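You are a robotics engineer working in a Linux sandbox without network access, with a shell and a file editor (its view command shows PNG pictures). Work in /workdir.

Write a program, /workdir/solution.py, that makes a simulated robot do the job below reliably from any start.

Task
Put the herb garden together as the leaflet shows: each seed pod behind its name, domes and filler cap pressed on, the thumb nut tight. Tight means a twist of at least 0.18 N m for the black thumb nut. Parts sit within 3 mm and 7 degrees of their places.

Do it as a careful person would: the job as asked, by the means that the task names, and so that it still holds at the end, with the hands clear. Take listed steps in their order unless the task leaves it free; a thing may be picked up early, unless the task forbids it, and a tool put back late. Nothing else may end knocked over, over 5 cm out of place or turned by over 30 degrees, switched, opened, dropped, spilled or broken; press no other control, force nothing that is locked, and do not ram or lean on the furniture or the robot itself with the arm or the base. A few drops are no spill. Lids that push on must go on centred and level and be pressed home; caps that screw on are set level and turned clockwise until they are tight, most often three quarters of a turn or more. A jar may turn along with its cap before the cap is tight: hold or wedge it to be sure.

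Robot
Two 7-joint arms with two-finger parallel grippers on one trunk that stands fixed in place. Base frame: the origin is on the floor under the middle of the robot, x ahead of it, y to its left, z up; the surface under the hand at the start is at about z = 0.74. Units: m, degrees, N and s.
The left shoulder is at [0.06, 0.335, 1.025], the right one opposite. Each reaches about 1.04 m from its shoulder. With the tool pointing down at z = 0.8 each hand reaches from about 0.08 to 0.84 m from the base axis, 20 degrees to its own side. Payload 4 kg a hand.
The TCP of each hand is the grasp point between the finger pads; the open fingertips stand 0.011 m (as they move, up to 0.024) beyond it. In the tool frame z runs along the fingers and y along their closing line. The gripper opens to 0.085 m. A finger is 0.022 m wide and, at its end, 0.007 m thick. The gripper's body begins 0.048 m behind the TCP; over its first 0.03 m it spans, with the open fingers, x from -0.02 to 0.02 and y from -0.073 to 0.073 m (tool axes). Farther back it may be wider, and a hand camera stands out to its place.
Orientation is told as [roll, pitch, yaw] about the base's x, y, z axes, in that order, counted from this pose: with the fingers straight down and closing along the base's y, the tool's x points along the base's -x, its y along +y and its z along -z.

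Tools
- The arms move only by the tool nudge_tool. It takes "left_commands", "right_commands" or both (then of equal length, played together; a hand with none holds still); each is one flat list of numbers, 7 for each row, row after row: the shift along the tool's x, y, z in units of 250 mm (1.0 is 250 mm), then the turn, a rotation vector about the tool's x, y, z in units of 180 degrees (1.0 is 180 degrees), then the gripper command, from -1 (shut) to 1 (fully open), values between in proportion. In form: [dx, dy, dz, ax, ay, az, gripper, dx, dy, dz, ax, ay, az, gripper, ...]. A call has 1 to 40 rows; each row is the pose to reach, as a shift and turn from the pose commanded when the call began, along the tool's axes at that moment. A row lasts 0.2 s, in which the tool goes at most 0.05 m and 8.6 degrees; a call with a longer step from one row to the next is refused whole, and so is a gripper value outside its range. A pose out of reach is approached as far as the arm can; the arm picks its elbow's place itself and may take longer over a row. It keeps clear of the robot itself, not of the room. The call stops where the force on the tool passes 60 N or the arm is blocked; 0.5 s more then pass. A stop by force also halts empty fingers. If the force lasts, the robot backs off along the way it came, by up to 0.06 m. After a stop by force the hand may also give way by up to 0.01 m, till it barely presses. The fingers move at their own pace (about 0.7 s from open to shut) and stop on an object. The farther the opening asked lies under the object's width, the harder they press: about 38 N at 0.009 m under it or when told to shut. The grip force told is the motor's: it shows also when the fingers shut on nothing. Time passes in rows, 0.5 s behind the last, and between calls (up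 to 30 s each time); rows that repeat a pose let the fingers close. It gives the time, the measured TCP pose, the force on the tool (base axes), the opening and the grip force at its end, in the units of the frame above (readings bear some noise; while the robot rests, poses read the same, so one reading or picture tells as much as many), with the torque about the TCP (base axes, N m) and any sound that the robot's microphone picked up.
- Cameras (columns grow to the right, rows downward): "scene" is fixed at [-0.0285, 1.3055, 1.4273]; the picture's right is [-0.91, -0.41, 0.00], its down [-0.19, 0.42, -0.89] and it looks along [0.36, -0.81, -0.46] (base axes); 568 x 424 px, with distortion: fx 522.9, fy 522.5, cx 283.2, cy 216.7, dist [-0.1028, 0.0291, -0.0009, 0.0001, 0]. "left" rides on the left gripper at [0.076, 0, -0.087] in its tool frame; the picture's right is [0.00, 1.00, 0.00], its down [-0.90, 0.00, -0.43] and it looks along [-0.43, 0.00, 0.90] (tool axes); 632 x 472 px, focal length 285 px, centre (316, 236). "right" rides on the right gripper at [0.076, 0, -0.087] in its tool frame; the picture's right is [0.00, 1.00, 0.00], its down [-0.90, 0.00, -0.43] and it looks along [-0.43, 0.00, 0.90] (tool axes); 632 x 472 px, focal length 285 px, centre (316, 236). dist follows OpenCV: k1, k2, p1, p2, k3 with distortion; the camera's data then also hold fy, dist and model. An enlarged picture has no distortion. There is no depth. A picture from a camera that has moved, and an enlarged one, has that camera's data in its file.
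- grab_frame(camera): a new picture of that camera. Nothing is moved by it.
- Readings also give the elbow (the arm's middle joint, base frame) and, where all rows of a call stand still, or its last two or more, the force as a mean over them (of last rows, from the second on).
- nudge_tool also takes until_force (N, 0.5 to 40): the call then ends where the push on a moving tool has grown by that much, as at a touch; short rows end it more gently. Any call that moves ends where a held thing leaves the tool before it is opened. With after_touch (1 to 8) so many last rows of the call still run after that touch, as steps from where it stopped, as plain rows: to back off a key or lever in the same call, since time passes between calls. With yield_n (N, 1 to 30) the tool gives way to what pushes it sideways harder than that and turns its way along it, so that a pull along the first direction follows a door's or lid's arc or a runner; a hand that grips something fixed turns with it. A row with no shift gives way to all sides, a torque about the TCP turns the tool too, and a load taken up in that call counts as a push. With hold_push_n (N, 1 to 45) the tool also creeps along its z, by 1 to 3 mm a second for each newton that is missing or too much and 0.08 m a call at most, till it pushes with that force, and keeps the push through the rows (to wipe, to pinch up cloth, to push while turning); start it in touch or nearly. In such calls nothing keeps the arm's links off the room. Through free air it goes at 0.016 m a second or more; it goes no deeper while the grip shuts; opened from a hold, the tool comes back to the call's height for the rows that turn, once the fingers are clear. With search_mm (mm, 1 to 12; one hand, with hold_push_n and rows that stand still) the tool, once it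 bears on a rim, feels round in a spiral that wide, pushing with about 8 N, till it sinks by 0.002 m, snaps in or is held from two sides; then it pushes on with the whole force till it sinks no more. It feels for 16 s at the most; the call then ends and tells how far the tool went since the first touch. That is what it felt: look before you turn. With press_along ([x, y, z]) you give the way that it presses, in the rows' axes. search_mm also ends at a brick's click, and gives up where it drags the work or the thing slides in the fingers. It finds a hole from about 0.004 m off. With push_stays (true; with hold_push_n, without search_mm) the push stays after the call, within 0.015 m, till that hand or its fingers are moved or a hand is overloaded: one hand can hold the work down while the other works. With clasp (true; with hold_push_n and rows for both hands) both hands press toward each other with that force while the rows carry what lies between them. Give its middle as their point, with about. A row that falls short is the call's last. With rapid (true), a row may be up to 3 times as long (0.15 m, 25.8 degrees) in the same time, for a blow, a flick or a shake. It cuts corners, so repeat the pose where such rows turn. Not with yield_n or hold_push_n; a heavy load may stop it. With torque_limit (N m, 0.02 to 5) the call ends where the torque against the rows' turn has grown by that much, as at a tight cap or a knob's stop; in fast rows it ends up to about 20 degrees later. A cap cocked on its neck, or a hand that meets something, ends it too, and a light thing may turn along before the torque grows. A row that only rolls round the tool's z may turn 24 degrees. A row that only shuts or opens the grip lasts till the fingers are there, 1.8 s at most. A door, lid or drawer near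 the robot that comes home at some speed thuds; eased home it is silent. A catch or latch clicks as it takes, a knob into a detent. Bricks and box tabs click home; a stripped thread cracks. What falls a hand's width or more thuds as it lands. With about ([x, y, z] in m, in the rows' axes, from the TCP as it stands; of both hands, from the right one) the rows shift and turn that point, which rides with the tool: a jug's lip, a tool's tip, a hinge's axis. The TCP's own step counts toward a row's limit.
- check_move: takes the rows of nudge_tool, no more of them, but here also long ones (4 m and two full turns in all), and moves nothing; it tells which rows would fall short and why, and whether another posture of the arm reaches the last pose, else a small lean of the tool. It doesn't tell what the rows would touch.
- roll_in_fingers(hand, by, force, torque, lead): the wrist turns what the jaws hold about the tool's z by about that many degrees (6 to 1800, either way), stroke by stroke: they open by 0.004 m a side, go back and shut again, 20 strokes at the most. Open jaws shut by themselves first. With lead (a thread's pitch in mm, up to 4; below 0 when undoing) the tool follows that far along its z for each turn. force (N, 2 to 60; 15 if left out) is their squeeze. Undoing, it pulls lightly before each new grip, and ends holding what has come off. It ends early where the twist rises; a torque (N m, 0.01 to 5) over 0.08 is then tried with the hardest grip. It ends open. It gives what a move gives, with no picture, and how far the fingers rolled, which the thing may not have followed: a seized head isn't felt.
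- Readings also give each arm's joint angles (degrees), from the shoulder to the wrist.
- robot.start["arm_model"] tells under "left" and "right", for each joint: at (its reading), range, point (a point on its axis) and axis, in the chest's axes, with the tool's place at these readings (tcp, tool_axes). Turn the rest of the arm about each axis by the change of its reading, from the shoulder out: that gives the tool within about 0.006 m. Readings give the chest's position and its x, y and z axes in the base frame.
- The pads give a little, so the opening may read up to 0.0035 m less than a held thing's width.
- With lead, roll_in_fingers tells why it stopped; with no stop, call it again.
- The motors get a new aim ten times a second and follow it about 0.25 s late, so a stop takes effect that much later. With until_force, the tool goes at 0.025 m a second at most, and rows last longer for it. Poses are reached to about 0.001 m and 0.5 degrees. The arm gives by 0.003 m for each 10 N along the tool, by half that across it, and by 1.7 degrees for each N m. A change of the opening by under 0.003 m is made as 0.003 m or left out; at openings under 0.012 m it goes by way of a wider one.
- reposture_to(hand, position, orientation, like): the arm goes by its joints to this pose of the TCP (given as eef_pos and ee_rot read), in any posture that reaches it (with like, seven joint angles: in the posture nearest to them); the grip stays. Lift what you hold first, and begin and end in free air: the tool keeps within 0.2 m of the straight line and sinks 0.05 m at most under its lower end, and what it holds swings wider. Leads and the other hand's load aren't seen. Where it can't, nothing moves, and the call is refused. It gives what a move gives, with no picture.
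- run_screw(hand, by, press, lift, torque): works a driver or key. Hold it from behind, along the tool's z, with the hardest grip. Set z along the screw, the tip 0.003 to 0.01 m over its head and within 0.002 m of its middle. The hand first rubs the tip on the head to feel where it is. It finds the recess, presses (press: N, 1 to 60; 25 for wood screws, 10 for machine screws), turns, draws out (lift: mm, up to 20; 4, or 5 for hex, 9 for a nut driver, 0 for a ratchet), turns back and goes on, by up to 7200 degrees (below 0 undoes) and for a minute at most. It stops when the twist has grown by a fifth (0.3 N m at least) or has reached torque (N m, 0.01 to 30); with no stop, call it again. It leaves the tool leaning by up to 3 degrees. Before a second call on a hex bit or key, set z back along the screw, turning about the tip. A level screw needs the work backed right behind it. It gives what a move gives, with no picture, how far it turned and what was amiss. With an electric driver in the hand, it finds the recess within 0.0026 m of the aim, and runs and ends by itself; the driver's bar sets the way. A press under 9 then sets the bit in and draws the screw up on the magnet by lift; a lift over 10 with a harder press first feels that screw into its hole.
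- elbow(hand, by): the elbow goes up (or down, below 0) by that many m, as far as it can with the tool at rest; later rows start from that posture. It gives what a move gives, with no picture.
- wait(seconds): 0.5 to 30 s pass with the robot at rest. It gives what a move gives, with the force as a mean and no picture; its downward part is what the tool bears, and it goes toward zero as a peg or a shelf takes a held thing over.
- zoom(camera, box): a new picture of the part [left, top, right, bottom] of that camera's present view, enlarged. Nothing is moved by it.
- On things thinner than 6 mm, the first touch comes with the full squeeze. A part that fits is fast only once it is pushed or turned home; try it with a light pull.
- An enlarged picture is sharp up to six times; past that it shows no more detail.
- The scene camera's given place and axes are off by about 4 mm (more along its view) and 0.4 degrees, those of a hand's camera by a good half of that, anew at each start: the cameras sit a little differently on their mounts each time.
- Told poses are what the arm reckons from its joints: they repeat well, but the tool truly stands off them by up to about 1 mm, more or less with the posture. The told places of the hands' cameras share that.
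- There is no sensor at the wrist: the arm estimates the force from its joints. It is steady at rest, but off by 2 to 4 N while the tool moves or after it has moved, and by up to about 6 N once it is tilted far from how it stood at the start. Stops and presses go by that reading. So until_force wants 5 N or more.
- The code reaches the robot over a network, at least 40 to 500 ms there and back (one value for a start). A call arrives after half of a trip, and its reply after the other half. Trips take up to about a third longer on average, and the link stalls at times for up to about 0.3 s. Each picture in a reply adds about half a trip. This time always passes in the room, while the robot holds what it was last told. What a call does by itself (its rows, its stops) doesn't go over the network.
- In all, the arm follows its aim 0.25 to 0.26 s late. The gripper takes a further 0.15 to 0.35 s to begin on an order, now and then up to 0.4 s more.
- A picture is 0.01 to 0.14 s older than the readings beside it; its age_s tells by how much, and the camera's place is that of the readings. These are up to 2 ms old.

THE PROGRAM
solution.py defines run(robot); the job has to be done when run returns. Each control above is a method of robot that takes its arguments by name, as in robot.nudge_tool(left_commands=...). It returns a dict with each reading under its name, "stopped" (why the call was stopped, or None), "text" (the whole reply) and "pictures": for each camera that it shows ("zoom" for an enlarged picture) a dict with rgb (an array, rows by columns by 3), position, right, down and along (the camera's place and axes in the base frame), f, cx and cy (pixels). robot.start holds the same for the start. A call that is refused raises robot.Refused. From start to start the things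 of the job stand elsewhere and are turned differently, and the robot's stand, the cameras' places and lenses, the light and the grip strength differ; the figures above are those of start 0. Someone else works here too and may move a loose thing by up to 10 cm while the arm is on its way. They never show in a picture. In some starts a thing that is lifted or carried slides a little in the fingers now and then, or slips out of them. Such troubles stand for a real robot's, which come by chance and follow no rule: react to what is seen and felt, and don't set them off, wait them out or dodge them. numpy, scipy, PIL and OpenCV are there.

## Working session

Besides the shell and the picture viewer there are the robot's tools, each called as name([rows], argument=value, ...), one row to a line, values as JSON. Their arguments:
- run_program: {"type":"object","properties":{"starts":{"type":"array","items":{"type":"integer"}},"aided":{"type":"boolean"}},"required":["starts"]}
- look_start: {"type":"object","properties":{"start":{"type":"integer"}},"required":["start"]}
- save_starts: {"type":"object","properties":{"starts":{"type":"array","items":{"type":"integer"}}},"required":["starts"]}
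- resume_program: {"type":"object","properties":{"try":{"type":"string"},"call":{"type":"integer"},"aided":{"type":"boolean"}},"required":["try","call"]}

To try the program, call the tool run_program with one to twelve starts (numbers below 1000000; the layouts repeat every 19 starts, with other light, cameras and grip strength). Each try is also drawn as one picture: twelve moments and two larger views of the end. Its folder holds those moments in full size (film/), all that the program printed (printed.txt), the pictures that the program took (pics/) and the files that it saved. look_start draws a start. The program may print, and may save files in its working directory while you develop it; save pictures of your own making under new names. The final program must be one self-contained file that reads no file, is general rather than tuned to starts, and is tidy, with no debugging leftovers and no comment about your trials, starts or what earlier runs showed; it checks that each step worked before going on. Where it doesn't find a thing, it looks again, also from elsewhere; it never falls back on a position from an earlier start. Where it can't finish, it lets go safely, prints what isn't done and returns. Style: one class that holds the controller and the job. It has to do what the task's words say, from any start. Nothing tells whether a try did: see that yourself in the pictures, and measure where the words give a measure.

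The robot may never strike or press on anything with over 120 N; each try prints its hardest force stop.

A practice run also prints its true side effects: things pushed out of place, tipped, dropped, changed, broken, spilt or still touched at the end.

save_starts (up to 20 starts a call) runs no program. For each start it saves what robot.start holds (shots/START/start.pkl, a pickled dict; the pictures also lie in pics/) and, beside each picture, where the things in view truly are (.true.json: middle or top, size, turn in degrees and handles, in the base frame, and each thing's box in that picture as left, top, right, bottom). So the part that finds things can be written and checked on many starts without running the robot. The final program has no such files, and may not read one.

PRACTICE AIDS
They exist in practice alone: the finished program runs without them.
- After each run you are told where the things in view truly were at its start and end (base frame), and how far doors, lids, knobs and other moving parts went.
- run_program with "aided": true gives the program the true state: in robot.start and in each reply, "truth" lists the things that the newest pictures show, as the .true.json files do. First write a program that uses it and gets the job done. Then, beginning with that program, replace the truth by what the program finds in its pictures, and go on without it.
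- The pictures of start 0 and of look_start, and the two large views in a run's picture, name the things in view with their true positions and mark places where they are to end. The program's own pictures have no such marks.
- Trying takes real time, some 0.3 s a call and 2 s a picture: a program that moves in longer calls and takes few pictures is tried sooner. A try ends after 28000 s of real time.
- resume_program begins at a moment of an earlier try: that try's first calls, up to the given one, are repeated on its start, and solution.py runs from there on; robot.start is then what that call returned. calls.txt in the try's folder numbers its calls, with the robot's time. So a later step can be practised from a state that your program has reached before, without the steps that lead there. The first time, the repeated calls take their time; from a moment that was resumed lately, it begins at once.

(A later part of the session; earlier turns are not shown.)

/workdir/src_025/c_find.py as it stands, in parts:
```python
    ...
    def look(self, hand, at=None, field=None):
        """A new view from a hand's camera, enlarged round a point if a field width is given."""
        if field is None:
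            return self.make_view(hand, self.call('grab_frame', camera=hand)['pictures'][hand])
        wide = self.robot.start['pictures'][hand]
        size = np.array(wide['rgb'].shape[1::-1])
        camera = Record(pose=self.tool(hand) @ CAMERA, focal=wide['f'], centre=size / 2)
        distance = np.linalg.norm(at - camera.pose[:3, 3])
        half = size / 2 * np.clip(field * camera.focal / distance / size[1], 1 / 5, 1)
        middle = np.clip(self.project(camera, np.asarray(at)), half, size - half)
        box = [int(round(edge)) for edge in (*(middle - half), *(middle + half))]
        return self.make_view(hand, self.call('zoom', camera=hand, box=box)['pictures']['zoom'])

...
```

View /workdir/v/m1.png

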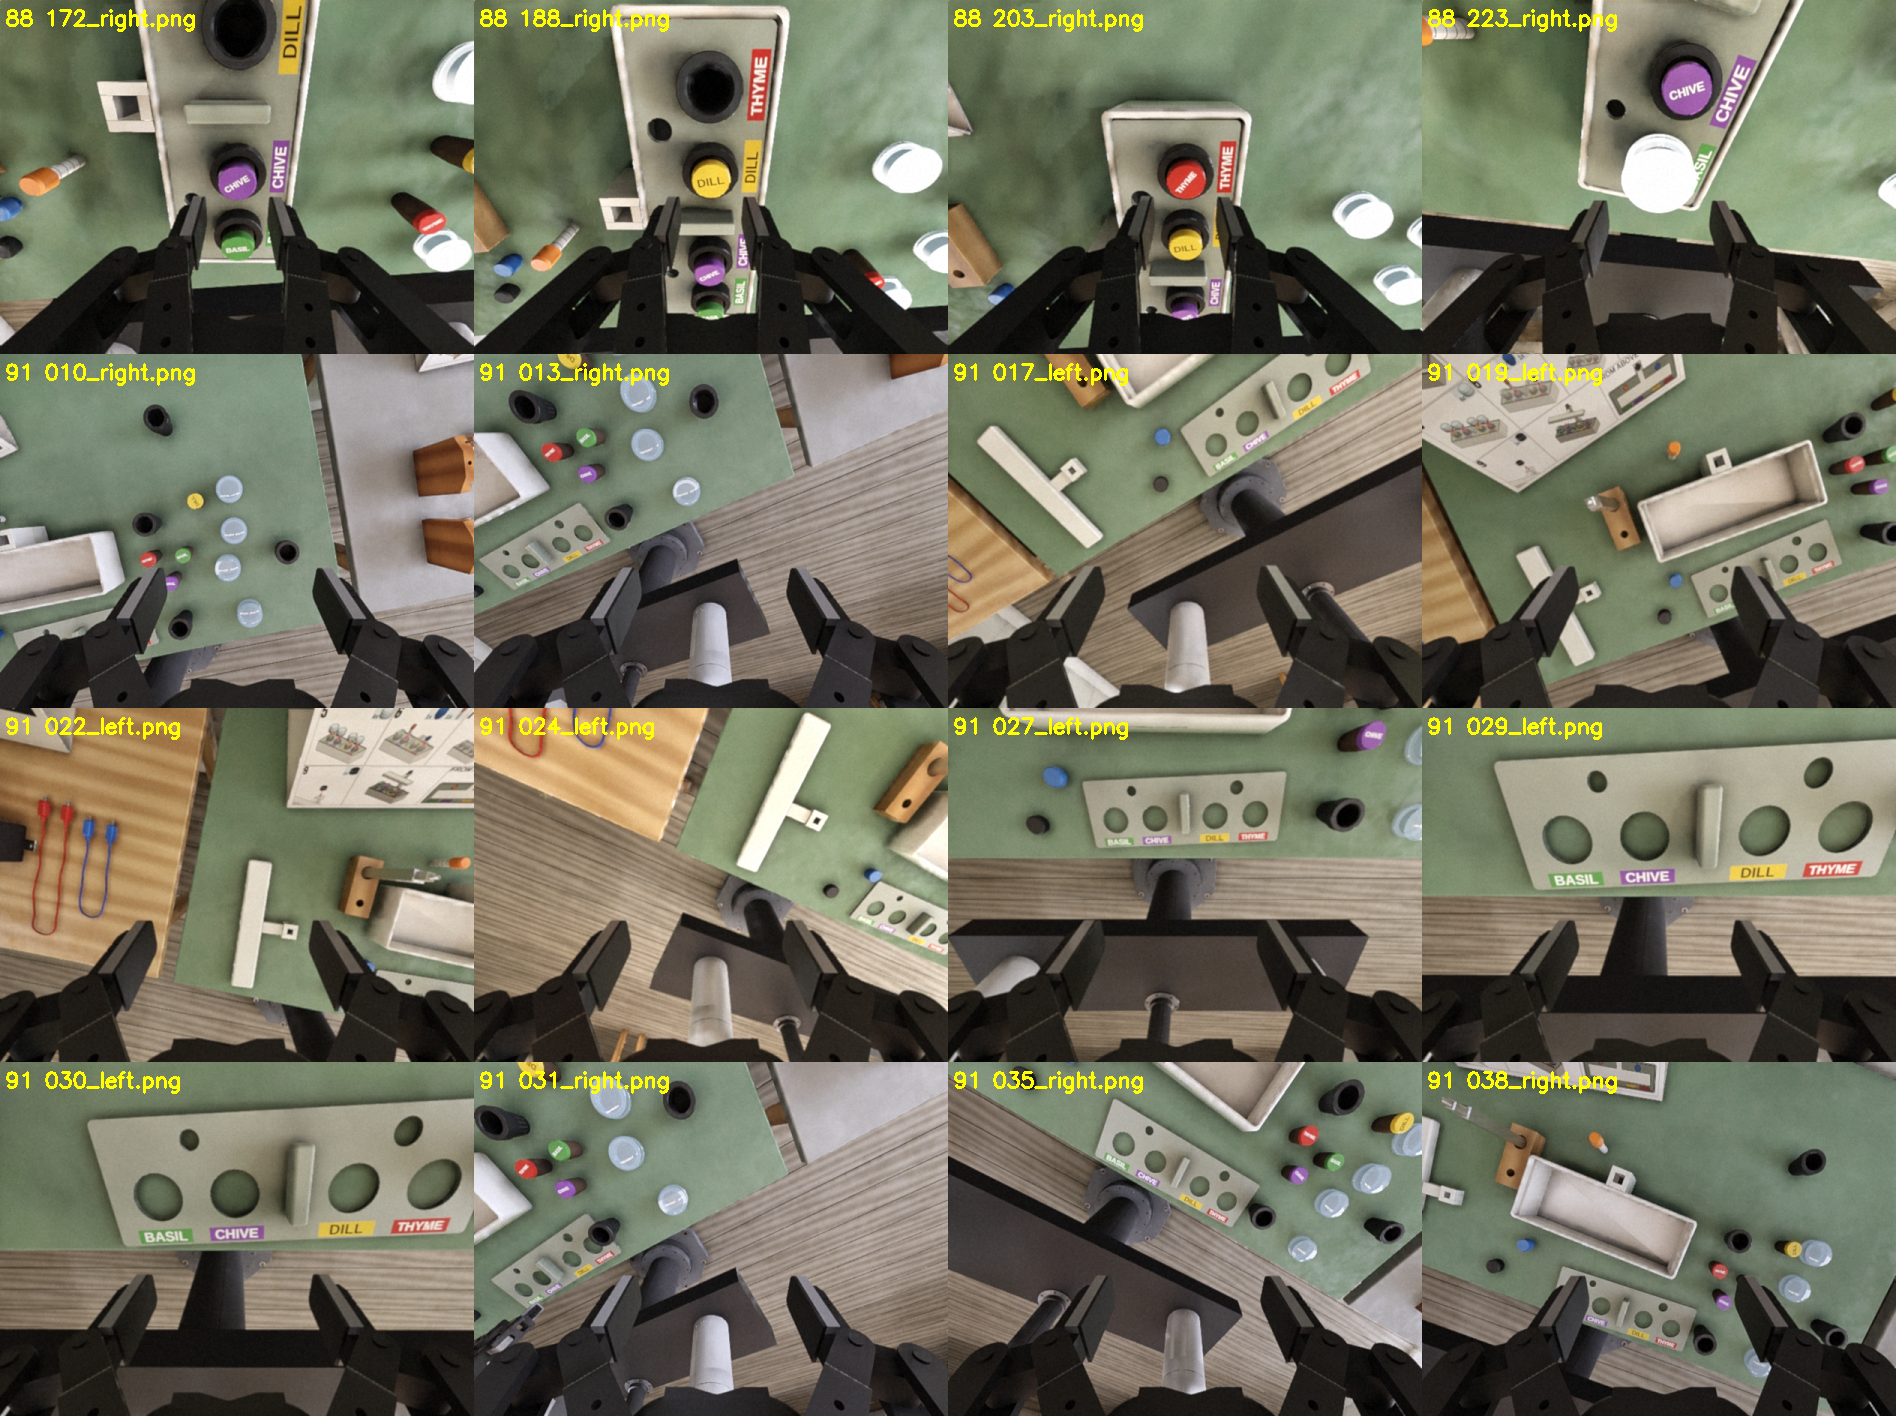

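run_program(starts=[93,94,95,96,97,98,99,100,101,102,103,104])

```text
start 93: the program ran to its end; ended at 740 s after 425 calls; force stops 0; side effects: none; picture: runs/027_start93/film.png
truly, at the start (base frame, m): herb trough middle [0.595, 0.0, 0.776], turned 90.0 degrees; grey planter deck middle [0.368, -0.005, 0.755], turned -92.0 degrees; net basket middle [0.362, -0.241, 0.768], turned 101.0 degrees; green basil pod middle [0.459, -0.253, 0.767], turned -95.0 degrees; net basket middle [0.534, -0.242, 0.768], turned -20.0 degrees; purple chive pod middle [0.384, -0.326, 0.767], turned -64.0 degrees; net basket middle [0.771, -0.171, 0.768], turned -149.0 degrees; yellow dill pod middle [0.682, -0.296, 0.767], turned -99.0 degrees; net basket middle [0.742, -0.438, 0.768], turned -91.0 degrees; red thyme pod middle [0.438, -0.337, 0.767], turned 22.0 degrees; orange dipstick middle [0.418, 0.201, 0.775], turned 119.0 degrees; lamp post middle [0.62, 0.245, 0.836], turned -90.0 degrees; white lamp hood middle [0.508, 0.421, 0.75], turned 44.0 degrees; clear dome middle [0.361, -0.401, 0.758], turned 24.0 degrees; clear dome middle [0.509, -0.337, 0.758], turned -94.0 degrees; clear dome middle [0.603, -0.322, 0.758], turned -100.0 degrees
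truly, at the end (base frame, m): herb trough middle [0.561, -0.022, 0.776], turned 89.0 degrees; grey planter deck middle [0.58, -0.022, 0.819], turned 89.0 degrees; net basket middle [0.586, -0.137, 0.798], turned 102.0 degrees; green basil pod middle [0.586, -0.136, 0.813], turned -80.0 degrees; net basket middle [0.587, -0.071, 0.798], turned 9.0 degrees; purple chive pod middle [0.587, -0.071, 0.813], turned 11.0 degrees; net basket middle [0.591, 0.094, 0.798], turned -99.0 degrees; yellow dill pod middle [0.588, 0.027, 0.813], turned -68.0 degrees; net basket middle [0.588, 0.028, 0.798], turned -48.0 degrees; red thyme pod middle [0.591, 0.094, 0.813], turned 66.0 degrees; orange dipstick middle [0.544, -0.104, 0.795], turned 88.0 degrees; lamp post middle [0.503, -0.021, 0.861], turned -91.0 degrees; white lamp hood middle [0.551, -0.022, 0.929], turned 88.0 degrees; clear dome middle [0.586, -0.137, 0.837], turned 57.0 degrees; clear dome middle [0.587, -0.071, 0.837], turned -49.0 degrees; clear dome middle [0.588, 0.028, 0.837], turned -73.0 degrees
Trying again, as the hood slipped out of the fingers.
The herb garden is put together.

start 94: the program ran to its end; ended at 808 s after 398 calls; force stops 0; side effects: none; picture: runs/027_start94/film.png
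truly, at the start (base frame, m): herb trough middle [0.678, -0.027, 0.776], turned 7.0 degrees; grey planter deck middle [0.422, -0.021, 0.755], turned 92.0 degrees; net basket middle [0.394, -0.507, 0.768], turned -56.0 degrees; green basil pod middle [0.665, -0.219, 0.767], turned -177.0 degrees; net basket middle [0.491, -0.251, 0.768], turned 74.0 degrees; purple chive pod middle [0.39, -0.264, 0.767], turned -74.0 degrees; net basket middle [0.593, -0.203, 0.768], turned 168.0 degrees; yellow dill pod middle [0.811, -0.188, 0.767], turned -66.0 degrees; net basket middle [0.72, -0.509, 0.768], turned 55.0 degrees; red thyme pod middle [0.569, -0.318, 0.767], turned -96.0 degrees; orange dipstick middle [0.583, 0.119, 0.775], turned 64.0 degrees; lamp post middle [0.67, 0.245, 0.836], turned -90.0 degrees; white lamp hood middle [0.625, 0.446, 0.75], turned 13.0 degrees; clear dome middle [0.4, -0.347, 0.758], turned -82.0 degrees; clear dome middle [0.473, -0.464, 0.758], turned -99.0 degrees; clear dome middle [0.592, -0.458, 0.758], turned -58.0 degrees
truly, at the end (base frame, m): herb trough middle [0.551, -0.04, 0.776], turned 6.0 degrees; grey planter deck middle [0.554, -0.058, 0.819], turned 6.0 degrees; net basket middle [0.44, -0.08, 0.798], turned 9.0 degrees; green basil pod middle [0.439, -0.081, 0.813], turned -157.0 degrees; net basket middle [0.505, -0.072, 0.798], turned 95.0 degrees; purple chive pod middle [0.505, -0.072, 0.813], turned -50.0 degrees; net basket middle [0.604, -0.059, 0.798], turned -172.0 degrees; yellow dill pod middle [0.603, -0.058, 0.813], turned -61.0 degrees; net basket middle [0.67, -0.052, 0.798], turned 96.0 degrees; red thyme pod middle [0.671, -0.052, 0.813], turned -71.0 degrees; orange dipstick middle [0.468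, -0.032, 0.795], turned 10.0 degrees; lamp post middle [0.544, 0.018, 0.861], turned -84.0 degrees; white lamp hood middle [0.548, -0.029, 0.929], turned 6.0 degrees; clear dome middle [0.44, -0.08, 0.837], turned -47.0 degrees; clear dome middle [0.505, -0.072, 0.837], turned -48.0 degrees; clear dome middle [0.604, -0.059, 0.837], turned -23.0 degrees
The herb garden is put together.

start 95: the program ran to its end; ended at 291 s after 166 calls; force stops 0; side effects: none; picture: runs/027_start95/film.png
truly, at the start (base frame, m): herb trough middle [0.508, 0.116, 0.776], turned -90.0 degrees; grey planter deck middle [0.336, 0.11, 0.755], turned -93.0 degrees; net basket middle [0.421, -0.404, 0.768], turned 58.0 degrees; green basil pod middle [0.598, -0.109, 0.767], turned -70.0 degrees; net basket middle [0.51, -0.161, 0.768], turned 64.0 degrees; purple chive pod middle [0.283, -0.244, 0.767], turned -117.0 degrees; net basket middle [0.679, -0.051, 0.768], turned -68.0 degrees; yellow dill pod middle [0.672, -0.137, 0.767], turned -124.0 degrees; net basket middle [0.335, -0.111, 0.768], turned -69.0 degrees; red thyme pod middle [0.324, -0.18, 0.767], turned -107.0 degrees; orange dipstick middle [0.628, 0.187, 0.775], turned -150.0 degrees; lamp post middle [0.57, 0.345, 0.836], turned -90.0 degrees; white lamp hood middle [0.517, 0.524, 0.75], turned -32.0 degrees; clear dome middle [0.403, -0.23, 0.758], turned -85.0 degrees; clear dome middle [0.396, -0.306, 0.758], turned -92.0 degrees; clear dome middle [0.477, -0.302, 0.758], turned -89.0 degrees
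truly, at the end (base frame, m): herb trough middle [0.503, 0.114, 0.776], turned -90.0 degrees; grey planter deck middle [0.484, 0.095, 0.796], turned -90.0 degrees; net basket middle [0.421, -0.404, 0.768], turned 58.0 degrees; green basil pod middle [0.598, -0.109, 0.767], turned -70.0 degrees; net basket middle [0.51, -0.161, 0.768], turned 64.0 degrees; purple chive pod middle [0.283, -0.244, 0.767], turned -117.0 degrees; net basket middle [0.679, -0.051, 0.768], turned -68.0 degrees; yellow dill pod middle [0.672, -0.137, 0.767], turned -124.0 degrees; net basket middle [0.335, -0.111, 0.768], turned -69.0 degrees; red thyme pod middle [0.324, -0.18, 0.767], turned -107.0 degrees; orange dipstick middle [0.628, 0.187, 0.775], turned -150.0 degrees; lamp post middle [0.57, 0.345, 0.836], turned -90.0 degrees; white lamp hood middle [0.517, 0.524, 0.75], turned -32.0 degrees; clear dome middle [0.403, -0.23, 0.758], turned -85.0 degrees; clear dome middle [0.396, -0.306, 0.758], turned -92.0 degrees; clear dome middle [0.477, -0.302, 0.758], turned -89.0 degrees
Trying again, as the deck is not seen in its place.
Trying again, as no deck was found.
Trying again, as no deck was found.
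Giving up, as no deck was found. Not done: deck, basket, basket, basket, basket, basil, chive, dill, thyme, dome, dome, dome, dome, cap, dipstick, post, hood, nut

start 96: the program ran to its end; ended at 841 s after 458 calls; force stops 0; side effects: none; picture: runs/027_start96/film.png
truly, at the start (base frame, m): herb trough middle [0.679, 0.087, 0.776], turned 101.0 degrees; grey planter deck middle [0.443, 0.103, 0.755], turned -79.0 degrees; net basket middle [0.407, -0.395, 0.768], turned -133.0 degrees; green basil pod middle [0.501, -0.119, 0.767], turned -121.0 degrees; net basket middle [0.581, -0.168, 0.768], turned 86.0 degrees; purple chive pod middle [0.54, -0.234, 0.767], turned -106.0 degrees; net basket middle [0.387, -0.13, 0.768], turned -160.0 degrees; yellow dill pod middle [0.605, -0.244, 0.767], turned -117.0 degrees; net basket middle [0.769, -0.181, 0.768], turned 32.0 degrees; red thyme pod middle [0.454, -0.214, 0.767], turned 149.0 degrees; orange dipstick middle [0.38, 0.358, 0.775], turned 119.0 degrees; lamp post middle [0.67, 0.345, 0.836], turned -90.0 degrees; white lamp hood middle [0.623, 0.526, 0.75], turned -8.0 degrees; clear dome middle [0.41, -0.303, 0.758], turned -90.0 degrees; clear dome middle [0.497, -0.344, 0.758], turned -140.0 degrees; clear dome middle [0.593, -0.318, 0.758], turned -103.0 degrees
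truly, at the end (base frame, m): herb trough middle [0.555, 0.04, 0.776], turned 101.0 degrees; grey planter deck middle [0.574, 0.043, 0.819], turned 101.0 degrees; net basket middle [0.592, -0.005, 0.798], turned -92.0 degrees; green basil pod middle [0.604, -0.069, 0.813], turned -126.0 degrees; net basket middle [0.574, 0.093, 0.798], turned 97.0 degrees; purple chive pod middle [0.591, -0.005, 0.813], turned -20.0 degrees; net basket middle [0.603, -0.069, 0.798], turned -149.0 degrees; yellow dill pod middle [0.573, 0.094, 0.813], turned -90.0 degrees; net basket middle [0.56, 0.158, 0.798], turned 87.0 degrees; red thyme pod middle [0.561, 0.157, 0.813], turned -169.0 degrees; orange dipstick middle [0.555, -0.046, 0.795], turned 41.0 degrees; lamp post middle [0.498, 0.029, 0.861], turned -169.0 degrees; white lamp hood middle [0.545, 0.037, 0.929], turned 101.0 degrees; clear dome middle [0.603, -0.069, 0.837], turned 167.0 degrees; clear dome middle [0.592, -0.005, 0.837], turned -94.0 degrees; clear dome middle [0.574, 0.093, 0.837], turned -62.0 degrees
Trying again, as the dome slipped out of the fingers.
The herb garden is put together.

start 97: the program ran to its end; ended at 720 s after 398 calls; force stops 0; side effects: none; picture: runs/027_start97/film.png
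truly, at the start (base frame, m): herb trough middle [0.714, -0.075, 0.776], turned 167.0 degrees; grey planter deck middle [0.452, -0.009, 0.755], turned -91.0 degrees; net basket middle [0.617, -0.264, 0.768], turned -113.0 degrees; green basil pod middle [0.607, -0.388, 0.767], turned 23.0 degrees; net basket middle [0.721, -0.277, 0.768], turned -160.0 degrees; purple chive pod middle [0.413, -0.375, 0.767], turned -106.0 degrees; net basket middle [0.796, -0.312, 0.768], turned -11.0 degrees; yellow dill pod middle [0.747, -0.374, 0.767], turned -81.0 degrees; net basket middle [0.401, -0.289, 0.768], turned -74.0 degrees; red thyme pod middle [0.529, -0.281, 0.767], turned 136.0 degrees; orange dipstick middle [0.714, 0.093, 0.775], turned -123.0 degrees; lamp post middle [0.67, 0.195, 0.836], turned -90.0 degrees; white lamp hood middle [0.566, 0.359, 0.75], turned -156.0 degrees; clear dome middle [0.41, -0.464, 0.758], turned -56.0 degrees; clear dome middle [0.503, -0.474, 0.758], turned -123.0 degrees; clear dome middle [0.535, -0.368, 0.758], turned -72.0 degrees
truly, at the end (base frame, m): herb trough middle [0.523, -0.029, 0.776], turned 167.0 degrees; grey planter deck middle [0.528, -0.01, 0.819], turned 167.0 degrees; net basket middle [0.578, -0.014, 0.798], turned -73.0 degrees; green basil pod middle [0.642, -0.03, 0.813], turned 56.0 degrees; net basket middle [0.482, 0.01, 0.798], turned -124.0 degrees; purple chive pod middle [0.578, -0.015, 0.813], turned -46.0 degrees; net basket middle [0.417, 0.025, 0.798], turned 37.0 degrees; yellow dill pod middle [0.482, 0.01, 0.813], turned -51.0 degrees; net basket middle [0.642, -0.029, 0.798], turned -56.0 degrees; red thyme pod middle [0.418, 0.024, 0.813], turned 168.0 degrees; orange dipstick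 middle [0.601, -0.065, 0.795], turned -106.0 degrees; lamp post middle [0.51, -0.086, 0.861], turned -103.0 degrees; white lamp hood middle [0.521, -0.039, 0.929], turned 167.0 degrees; clear dome middle [0.642, -0.029, 0.837], turned -8.0 degrees; clear dome middle [0.578, -0.014, 0.837], turned -81.0 degrees; clear dome middle [0.482, 0.01, 0.837], turned -23.0 degrees
The herb garden is put together.

start 98: the program ran to its end; ended at 765 s after 393 calls; force stops 0; side effects: none; picture: runs/027_start98/film.png
truly, at the start (base frame, m): herb trough middle [0.564, 0.045, 0.776], turned -90.0 degrees; grey planter deck middle [0.394, 0.053, 0.755], turned -84.0 degrees; net basket middle [0.414, -0.497, 0.768], turned 133.0 degrees; green basil pod middle [0.488, -0.174, 0.767], turned -73.0 degrees; net basket middle [0.783, 0.015, 0.768], turned 66.0 degrees; purple chive pod middle [0.338, -0.206, 0.767], turned -31.0 degrees; net basket middle [0.769, -0.368, 0.768], turned 70.0 degrees; yellow dill pod middle [0.706, -0.252, 0.767], turned -107.0 degrees; net basket middle [0.607, -0.2, 0.768], turned -134.0 degrees; red thyme pod middle [0.47, -0.283, 0.767], turned 131.0 degrees; orange dipstick middle [0.623, 0.239, 0.775], turned -139.0 degrees; lamp post middle [0.62, 0.295, 0.836], turned -90.0 degrees; white lamp hood middle [0.502, 0.483, 0.75], turned 143.0 degrees; clear dome middle [0.359, -0.314, 0.758], turned -65.0 degrees; clear dome middle [0.455, -0.368, 0.758], turned 50.0 degrees; clear dome middle [0.546, -0.374, 0.758], turned -101.0 degrees
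truly, at the end (base frame, m): herb trough middle [0.555, 0.044, 0.776], turned -90.0 degrees; grey planter deck middle [0.537, 0.044, 0.819], turned -90.0 degrees; net basket middle [0.53, 0.16, 0.798], turned -151.0 degrees; green basil pod middle [0.531, 0.161, 0.813], turned -42.0 degrees; net basket middle [0.528, -0.073, 0.798], turned 99.0 degrees; purple chive pod middle [0.53, 0.094, 0.813], turned -15.0 degrees; net basket middle [0.53, -0.006, 0.798], turned 114.0 degrees; yellow dill pod middle [0.53, -0.006, 0.813], turned -80.0 degrees; net basket middle [0.529, 0.094, 0.798], turned -103.0 degrees; red thyme pod middle [0.528, -0.074, 0.813], turned 160.0 degrees; orange dipstick middle [0.574, 0.127, 0.795], turned -95.0 degrees; lamp post middle [0.613, 0.044, 0.861], turned -90.0 degrees; white lamp hood middle [0.565, 0.044, 0.929], turned -90.0 degrees; clear dome middle [0.53, 0.16, 0.837], turned 23.0 degrees; clear dome middle [0.529, 0.094, 0.837], turned 93.0 degrees; clear dome middle [0.53, -0.006, 0.837], turned -57.0 degrees
The herb garden is put together.

start 99: the program ran to its end; ended at 323 s after 170 calls; force stops 0; side effects: none; picture: runs/027_start99/film.png
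truly, at the start (base frame, m): herb trough middle [0.674, 0.126, 0.776], turned -86.0 degrees; grey planter deck middle [0.498, 0.095, 0.755], turned -88.0 degrees; net basket middle [0.584, -0.431, 0.768], turned 98.0 degrees; green basil pod middle [0.657, -0.201, 0.767], turned -79.0 degrees; net basket middle [0.869, 0.051, 0.768], turned -89.0 degrees; purple chive pod middle [0.439, -0.18, 0.767], turned 58.0 degrees; net basket middle [0.815, -0.075, 0.768], turned -158.0 degrees; yellow dill pod middle [0.728, -0.223, 0.767], turned 175.0 degrees; net basket middle [0.628, -0.119, 0.768], turned -128.0 degrees; red thyme pod middle [0.491, -0.138, 0.767], turned -96.0 degrees; orange dipstick middle [0.812, 0.144, 0.775], turned -173.0 degrees; lamp post middle [0.72, 0.345, 0.836], turned -90.0 degrees; white lamp hood middle [0.659, 0.509, 0.75], turned -155.0 degrees; clear dome middle [0.473, -0.323, 0.758], turned -74.0 degrees; clear dome middle [0.568, -0.272, 0.758], turned -90.0 degrees; clear dome middle [0.646, -0.293, 0.758], turned -19.0 degrees
truly, at the end (base frame, m): herb trough middle [0.535, 0.1, 0.776], turned -86.0 degrees; grey planter deck middle [0.518, 0.074, 0.797], turned -86.0 degrees; net basket middle [0.584, -0.431, 0.768], turned 98.0 degrees; green basil pod middle [0.657, -0.201, 0.767], turned -79.0 degrees; net basket middle [0.869, 0.051, 0.768], turned -89.0 degrees; purple chive pod middle [0.439, -0.18, 0.767], turned 58.0 degrees; net basket middle [0.815, -0.075, 0.768], turned -158.0 degrees; yellow dill pod middle [0.728, -0.223, 0.767], turned 175.0 degrees; net basket middle [0.628, -0.119, 0.768], turned -128.0 degrees; red thyme pod middle [0.491, -0.138, 0.767], turned -96.0 degrees; orange dipstick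 middle [0.812, 0.144, 0.775], turned -173.0 degrees; lamp post middle [0.72, 0.345, 0.836], turned -90.0 degrees; white lamp hood middle [0.659, 0.509, 0.75], turned -155.0 degrees; clear dome middle [0.473, -0.323, 0.758], turned -74.0 degrees; clear dome middle [0.568, -0.272, 0.758], turned -90.0 degrees; clear dome middle [0.646, -0.293, 0.758], turned -19.0 degrees
Trying again, as the deck is not seen in its place.
Trying again, as no deck was found.
Trying again, as no deck was found.
Giving up, as no deck was found. Not done: deck, basket, basket, basket, basket, basil, chive, dill, thyme, dome, dome, dome, dome, cap, dipstick, post, hood, nut

start 100: the program ran to its end; ended at 783 s after 440 calls; force stops 0; side effects: none; picture: runs/027_start100/film.png
truly, at the start (base frame, m): herb trough middle [0.555, -0.088, 0.776], turned -87.0 degrees; grey planter deck middle [0.388, -0.121, 0.755], turned -88.0 degrees; net basket middle [0.403, -0.334, 0.768], turned -107.0 degrees; green basil pod middle [0.511, -0.361, 0.767], turned -62.0 degrees; net basket middle [0.484, -0.585, 0.768], turned 101.0 degrees; purple chive pod middle [0.329, -0.409, 0.767], turned 167.0 degrees; net basket middle [0.599, -0.361, 0.768], turned 107.0 degrees; yellow dill pod middle [0.698, -0.379, 0.767], turned -110.0 degrees; net basket middle [0.704, -0.185, 0.768], turned -88.0 degrees; red thyme pod middle [0.501, -0.421, 0.767], turned -105.0 degrees; orange dipstick middle [0.801, -0.079, 0.775], turned -118.0 degrees; lamp post middle [0.62, 0.145, 0.836], turned -90.0 degrees; white lamp hood middle [0.543, 0.273, 0.75], turned -10.0 degrees; clear dome middle [0.415, -0.427, 0.758], turned 89.0 degrees; clear dome middle [0.366, -0.525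, 0.758], turned -93.0 degrees; clear dome middle [0.583, -0.438, 0.758], turned -90.0 degrees
truly, at the end (base frame, m): herb trough middle [0.506, -0.08, 0.776], turned -87.0 degrees; grey planter deck middle [0.487, -0.08, 0.819], turned -87.0 degrees; net basket middle [0.473, 0.036, 0.798], turned -56.0 degrees; green basil pod middle [0.474, 0.036, 0.813], turned -13.0 degrees; net basket middle [0.476, -0.031, 0.798], turned 175.0 degrees; purple chive pod middle [0.475, -0.032, 0.813], turned -148.0 degrees; net basket middle [0.48, -0.13, 0.798], turned 127.0 degrees; yellow dill pod middle [0.481, -0.13, 0.813], turned -77.0 degrees; net basket middle [0.484, -0.196, 0.798], turned -87.0 degrees; red thyme pod middle [0.484, -0.197, 0.813], turned -74.0 degrees; orange dipstick middle [0.519, 0.005, 0.795], turned 5.0 degrees; lamp post middle [0.564, -0.076, 0.861], turned -87.0 degrees; white lamp hood middle [0.517, -0.079, 0.929], turned -87.0 degrees; clear dome middle [0.476, -0.031, 0.837], turned 134.0 degrees; clear dome middle [0.473, 0.036, 0.837], turned -15.0 degrees; clear dome middle [0.48, -0.13, 0.837], turned -57.0 degrees
Trying again, as the basket slipped out of the fingers.
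The herb garden is put together.

start 101: the program ran to its end; ended at 825 s after 413 calls; force stops 0; side effects: none; picture: runs/027_start101/film.png
truly, at the start (base frame, m): herb trough middle [0.65, -0.098, 0.776], turned 95.0 degrees; grey planter deck middle [0.469, -0.082, 0.755], turned -91.0 degrees; net basket middle [0.451, -0.364, 0.768], turned -112.0 degrees; green basil pod middle [0.659, -0.358, 0.767], turned -80.0 degrees; net basket middle [0.531, -0.351, 0.768], turned -29.0 degrees; purple chive pod middle [0.431, -0.445, 0.767], turned -107.0 degrees; net basket middle [0.853, -0.579, 0.768], turned -72.0 degrees; yellow dill pod middle [0.726, -0.402, 0.767], turned -67.0 degrees; net basket middle [0.771, -0.33, 0.768], turned -68.0 degrees; red thyme pod middle [0.527, -0.434, 0.767], turned -113.0 degrees; orange dipstick middle [0.514, 0.243, 0.775], turned -173.0 degrees; lamp post middle [0.72, 0.145, 0.836], turned -90.0 degrees; white lamp hood middle [0.645, 0.354, 0.75], turned -177.0 degrees; clear dome middle [0.448, -0.545, 0.758], turned -79.0 degrees; clear dome middle [0.551, -0.55, 0.758], turned -146.0 degrees; clear dome middle [0.643, -0.452, 0.758], turned 27.0 degrees
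truly, at the end (base frame, m): herb trough middle [0.541, -0.073, 0.776], turned 94.0 degrees; grey planter deck middle [0.559, -0.071, 0.819], turned 94.0 degrees; net basket middle [0.574, -0.186, 0.798], turned -90.0 degrees; green basil pod middle [0.574, -0.187, 0.813], turned -53.0 degrees; net basket middle [0.57, -0.121, 0.798], turned -12.0 degrees; purple chive pod middle [0.57, -0.121, 0.813], turned -59.0 degrees; net basket middle [0.559, 0.046, 0.798], turned 47.0 degrees; yellow dill pod middle [0.565, -0.02, 0.813], turned -33.0 degrees; net basket middle [0.565, -0.021, 0.798], turned -19.0 degrees; red thyme pod middle [0.559, 0.047, 0.813], turned -55.0 degrees; orange dipstick middle [0.529, -0.156, 0.795], turned 146.0 degrees; lamp post middle [0.482, -0.078, 0.861], turned -86.0 degrees; white lamp hood middle [0.53, -0.074, 0.929], turned 95.0 degrees; clear dome middle [0.574, -0.186, 0.837], turned -30.0 degrees; clear dome middle [0.57, -0.121, 0.837], turned -99.0 degrees; clear dome middle [0.565, -0.021, 0.837], turned 78.0 degrees
Trying again, as the deck was not seen well enough to calibrate on.
The herb garden is put together.

start 102: the program ran to its end; ended at 802 s after 466 calls; force stops 0; side effects: none; picture: runs/027_start102/film.png
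truly, at the start (base frame, m): herb trough middle [0.711, -0.078, 0.776], turned 4.0 degrees; grey planter deck middle [0.463, 0.027, 0.755], turned -91.0 degrees; net basket middle [0.456, -0.234, 0.768], turned 153.0 degrees; green basil pod middle [0.557, -0.348, 0.767], turned -123.0 degrees; net basket middle [0.453, -0.489, 0.768], turned -7.0 degrees; purple chive pod middle [0.418, -0.307, 0.767], turned 138.0 degrees; net basket middle [0.586, -0.243, 0.768], turned 112.0 degrees; yellow dill pod middle [0.656, -0.233, 0.767], turned -116.0 degrees; net basket middle [0.757, -0.402, 0.768], turned -104.0 degrees; red thyme pod middle [0.488, -0.347, 0.767], turned -154.0 degrees; orange dipstick middle [0.609, 0.205, 0.775], turned 157.0 degrees; lamp post middle [0.67, 0.245, 0.836], turned -90.0 degrees; white lamp hood middle [0.516, 0.464, 0.75], turned 16.0 degrees; clear dome middle [0.391, -0.405, 0.758], turned -79.0 degrees; clear dome middle [0.507, -0.415, 0.758], turned -84.0 degrees; clear dome middle [0.597, -0.435, 0.758], turned -77.0 degrees
truly, at the end (base frame, m): herb trough middle [0.563, -0.033, 0.776], turned 0.0 degrees; grey planter deck middle [0.563, -0.052, 0.819], turned -1.0 degrees; net basket middle [0.514, -0.059, 0.798], turned 152.0 degrees; green basil pod middle [0.448, -0.059, 0.813], turned -94.0 degrees; net basket middle [0.448, -0.058, 0.798], turned 39.0 degrees; purple chive pod middle [0.515, -0.058, 0.813], turned 152.0 degrees; net basket middle [0.614, -0.059, 0.798], turned 110.0 degrees; yellow dill pod middle [0.615, -0.059, 0.813], turned -102.0 degrees; net basket middle [0.679, -0.06, 0.798], turned -75.0 degrees; red thyme pod middle [0.679, -0.06, 0.813], turned -140.0 degrees; orange dipstick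 middle [0.481, -0.015, 0.795], turned 81.0 degrees; lamp post middle [0.565, 0.026, 0.861], turned -90.0 degrees; white lamp hood middle [0.563, -0.022, 0.929], turned -4.0 degrees; clear dome middle [0.448, -0.058, 0.837], turned -35.0 degrees; clear dome middle [0.514, -0.059, 0.837], turned -55.0 degrees; clear dome middle [0.614, -0.059, 0.837], turned -49.0 degrees
Trying again, as the nut came off the stud.
Trying again, as the nut is no longer where it was.
Trying again, as no nut was found.
Giving up, as the nut is no longer where it was. Not done: nut

start 103: the program ran to its end; ended at 797 s after 379 calls; force stops 0; side effects: none; picture: runs/027_start103/film.png
truly, at the start (base frame, m): herb trough middle [0.549, -0.045, 0.776], turned -90.0 degrees; grey planter deck middle [0.386, -0.084, 0.755], turned -92.0 degrees; net basket middle [0.399, -0.29, 0.768], turned 170.0 degrees; green basil pod middle [0.469, -0.278, 0.767], turned -108.0 degrees; net basket middle [0.754, -0.094, 0.768], turned -47.0 degrees; purple chive pod middle [0.373, -0.36, 0.767], turned -59.0 degrees; net basket middle [0.598, -0.275, 0.768], turned 97.0 degrees; yellow dill pod middle [0.733, -0.37, 0.767], turned -129.0 degrees; net basket middle [0.682, -0.187, 0.768], turned -105.0 degrees; red thyme pod middle [0.529, -0.312, 0.767], turned 72.0 degrees; orange dipstick middle [0.686, 0.273, 0.775], turned 71.0 degrees; lamp post middle [0.62, 0.195, 0.836], turned -90.0 degrees; white lamp hood middle [0.474, 0.304, 0.75], turned -178.0 degrees; clear dome middle [0.44, -0.537, 0.758], turned -80.0 degrees; clear dome middle [0.444, -0.438, 0.758], turned 48.0 degrees; clear dome middle [0.549, -0.437, 0.758], turned -115.0 degrees
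truly, at the end (base frame, m): herb trough middle [0.528, -0.043, 0.776], turned -88.0 degrees; grey planter deck middle [0.51, -0.043, 0.819], turned -88.0 degrees; net basket middle [0.499, 0.072, 0.798], turned -159.0 degrees; green basil pod middle [0.499, 0.071, 0.813], turned -76.0 degrees; net basket middle [0.506, -0.16, 0.798], turned 1.0 degrees; purple chive pod middle [0.501, 0.007, 0.813], turned -32.0 degrees; net basket middle [0.501, 0.006, 0.798], turned 128.0 degrees; yellow dill pod middle [0.505, -0.093, 0.813], turned -83.0 degrees; net basket middle [0.504, -0.094, 0.798], turned -93.0 degrees; red thyme pod middle [0.506, -0.159, 0.813], turned 88.0 degrees; orange dipstick middle [0.545, 0.04, 0.795], turned 57.0 degrees; lamp post middle [0.586, -0.041, 0.861], turned -88.0 degrees; white lamp hood middle [0.538, -0.043, 0.929], turned -88.0 degrees; clear dome middle [0.499, 0.072, 0.837], turned -2.0 degrees; clear dome middle [0.501, 0.006, 0.837], turned 95.0 degrees; clear dome middle [0.504, -0.094, 0.837], turned -72.0 degrees
The herb garden is put together.

start 104: the program ran to its end; ended at 770 s after 370 calls; force stops 0; side effects: none; picture: runs/027_start104/film.png
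truly, at the start (base frame, m): herb trough middle [0.495, -0.052, 0.776], turned -89.0 degrees; grey planter deck middle [0.298, -0.001, 0.755], turned -101.0 degrees; net basket middle [0.501, -0.283, 0.768], turned 157.0 degrees; green basil pod middle [0.381, -0.324, 0.767], turned -123.0 degrees; net basket middle [0.37, -0.58, 0.768], turned 107.0 degrees; purple chive pod middle [0.261, -0.368, 0.767], turned -101.0 degrees; net basket middle [0.268, -0.561, 0.768], turned 29.0 degrees; yellow dill pod middle [0.576, -0.398, 0.767], turned -8.0 degrees; net basket middle [0.629, -0.302, 0.768], turned -177.0 degrees; red thyme pod middle [0.259, -0.263, 0.767], turned -55.0 degrees; orange dipstick middle [0.603, 0.145, 0.775], turned -52.0 degrees; lamp post middle [0.52, 0.195, 0.836], turned -90.0 degrees; white lamp hood middle [0.362, 0.425, 0.75], turned 7.0 degrees; clear dome middle [0.256, -0.475, 0.758], turned -77.0 degrees; clear dome middle [0.351, -0.429, 0.758], turned -60.0 degrees; clear dome middle [0.442, -0.469, 0.758], turned -88.0 degrees
truly, at the end (base frame, m): herb trough middle [0.495, -0.052, 0.776], turned -89.0 degrees; grey planter deck middle [0.477, -0.053, 0.819], turned -89.0 degrees; net basket middle [0.469, -0.103, 0.798], turned -170.0 degrees; green basil pod middle [0.468, 0.063, 0.813], turned -78.0 degrees; net basket middle [0.469, -0.002, 0.798], turned -163.0 degrees; purple chive pod middle [0.469, -0.001, 0.813], turned -55.0 degrees; net basket middle [0.468, 0.064, 0.798], turned 119.0 degrees; yellow dill pod middle [0.469, -0.102, 0.813], turned 42.0 degrees; net basket middle [0.472, -0.169, 0.798], turned -162.0 degrees; red thyme pod middle [0.472, -0.168, 0.813], turned -55.0 degrees; orange dipstick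 middle [0.513, 0.031, 0.795], turned -67.0 degrees; lamp post middle [0.553, -0.051, 0.861], turned -89.0 degrees; white lamp hood middle [0.506, -0.051, 0.929], turned -89.0 degrees; clear dome middle [0.468, 0.064, 0.837], turned -2.0 degrees; clear dome middle [0.469, -0.002, 0.837], turned 1.0 degrees; clear dome middle [0.469, -0.103, 0.837], turned -27.0 degrees
The herb garden is put together.
```

```bash
cd /workdir; for s in 95 99; do sed -n 30,70p runs/027_start$s/calls.txt | tr '\n' ';' | sed 's/nudge_tool/n/g; s/grab_frame/G/g'; echo; ls runs/027_start$s/pics/*.png | xargs -n1 basename | tr '\n' ' ' | cut -c200-560; echo; done; python - <<'EOF'
import glob,cv2,numpy as np
ims=[]
for s in(95,99):
  fs=sorted(glob.glob(f'runs/027_start{s}/pics/*.png'))
  for f in fs[19:27]:
    im=cv2.resize(cv2.imread(f),(474,354),interpolation=cv2.INTER_AREA); cv2.putText(im,f[14:16]+' '+f.split('/')[-1],(5,25),0,.7,(0,255,255),2); ims.append(im)
cv2.imwrite('v/m1.png',np.vstack([np.hstack(ims[i:i+4]) for i in range(0,16,4)]))
EOF
```

```text
30 59.6 s G;31 62.2 s n;32 62.3 s G;33 67.3 s n;34 68.7 s n;35 68.8 s G;36 77.1 s n;37 77.2 s G;38 78.8 s n;39 79.0 s G;40 81.2 s n;41 82.5 s n;42 86.3 s n;43 86.5 s G;44 88.5 s n;45 89.3 s n;46 91.2 s n;47 92.7 s n;48 94.7 s n;49 95.9 s n;50 96.0 s G;51 102.3 s n;52 102.4 s G;53 107.7 s n;54 107.8 s G;55 114.0 s n;56 115.5 s n;57 115.6 s G;58 118.2 s n;59 119.2 s n;60 122.7 s n;61 122.8 s G;62 124.6 s n;63 124.7 s G;64 128.1 s n;65 128.2 s G;66 130.8 s n;67 130.9 s G;68 132.1 s n;69 134.9 s n;70 135.1 s G;
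ng 032_left.png 036_right.png 039_right.png 043_right.png 046_right.png 048_right.png 053_right.png 062_right.png 065_right.png 067_right.png 072_right.png 077_right.png 079_right.png 081_right.png 084_right.png 087_left.png 089_left.png 092_left.png 094_left.png 097_left.png 099_left.png 101_left.png 104_left.png 107_right.png 109_right.png 112_right.png 114

30 62.5 s G;31 64.4 s n;32 64.6 s G;33 69.8 s n;34 71.1 s n;35 71.3 s G;36 83.2 s n;37 87.3 s n;38 87.5 s G;39 89.3 s n;40 89.5 s G;41 91.8 s n;42 93.5 s n;43 96.9 s n;44 97.1 s G;45 99.4 s n;46 100.3 s n;47 102.3 s n;48 106.2 s n;49 107.2 s n;50 108.9 s n;51 110.0 s n;52 110.9 s n;53 111.1 s G;54 114.8 s n;55 115.0 s G;56 120.1 s n;57 120.4 s G;58 126.5 s n;59 128.1 s n;60 128.3 s G;61 130.7 s n;62 131.8 s n;63 135.8 s n;64 139.3 s n;65 139.5 s G;66 141.4 s n;67 141.6 s G;68 145.1 s n;69 145.2 s G;70 147.9 s n;
ng 033_left.png 037_right.png 040_right.png 044_right.png 048_left.png 051_left.png 056_left.png 067_left.png 070_left.png 072_left.png 076_left.png 082_right.png 084_right.png 087_right.png 089_right.png 093_left.png 095_left.png 097_left.png 100_left.png 102_left.png 105_left.png 107_left.png 109_left.png 113_right.png 115_right.png 117_right.png 120_right.
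```

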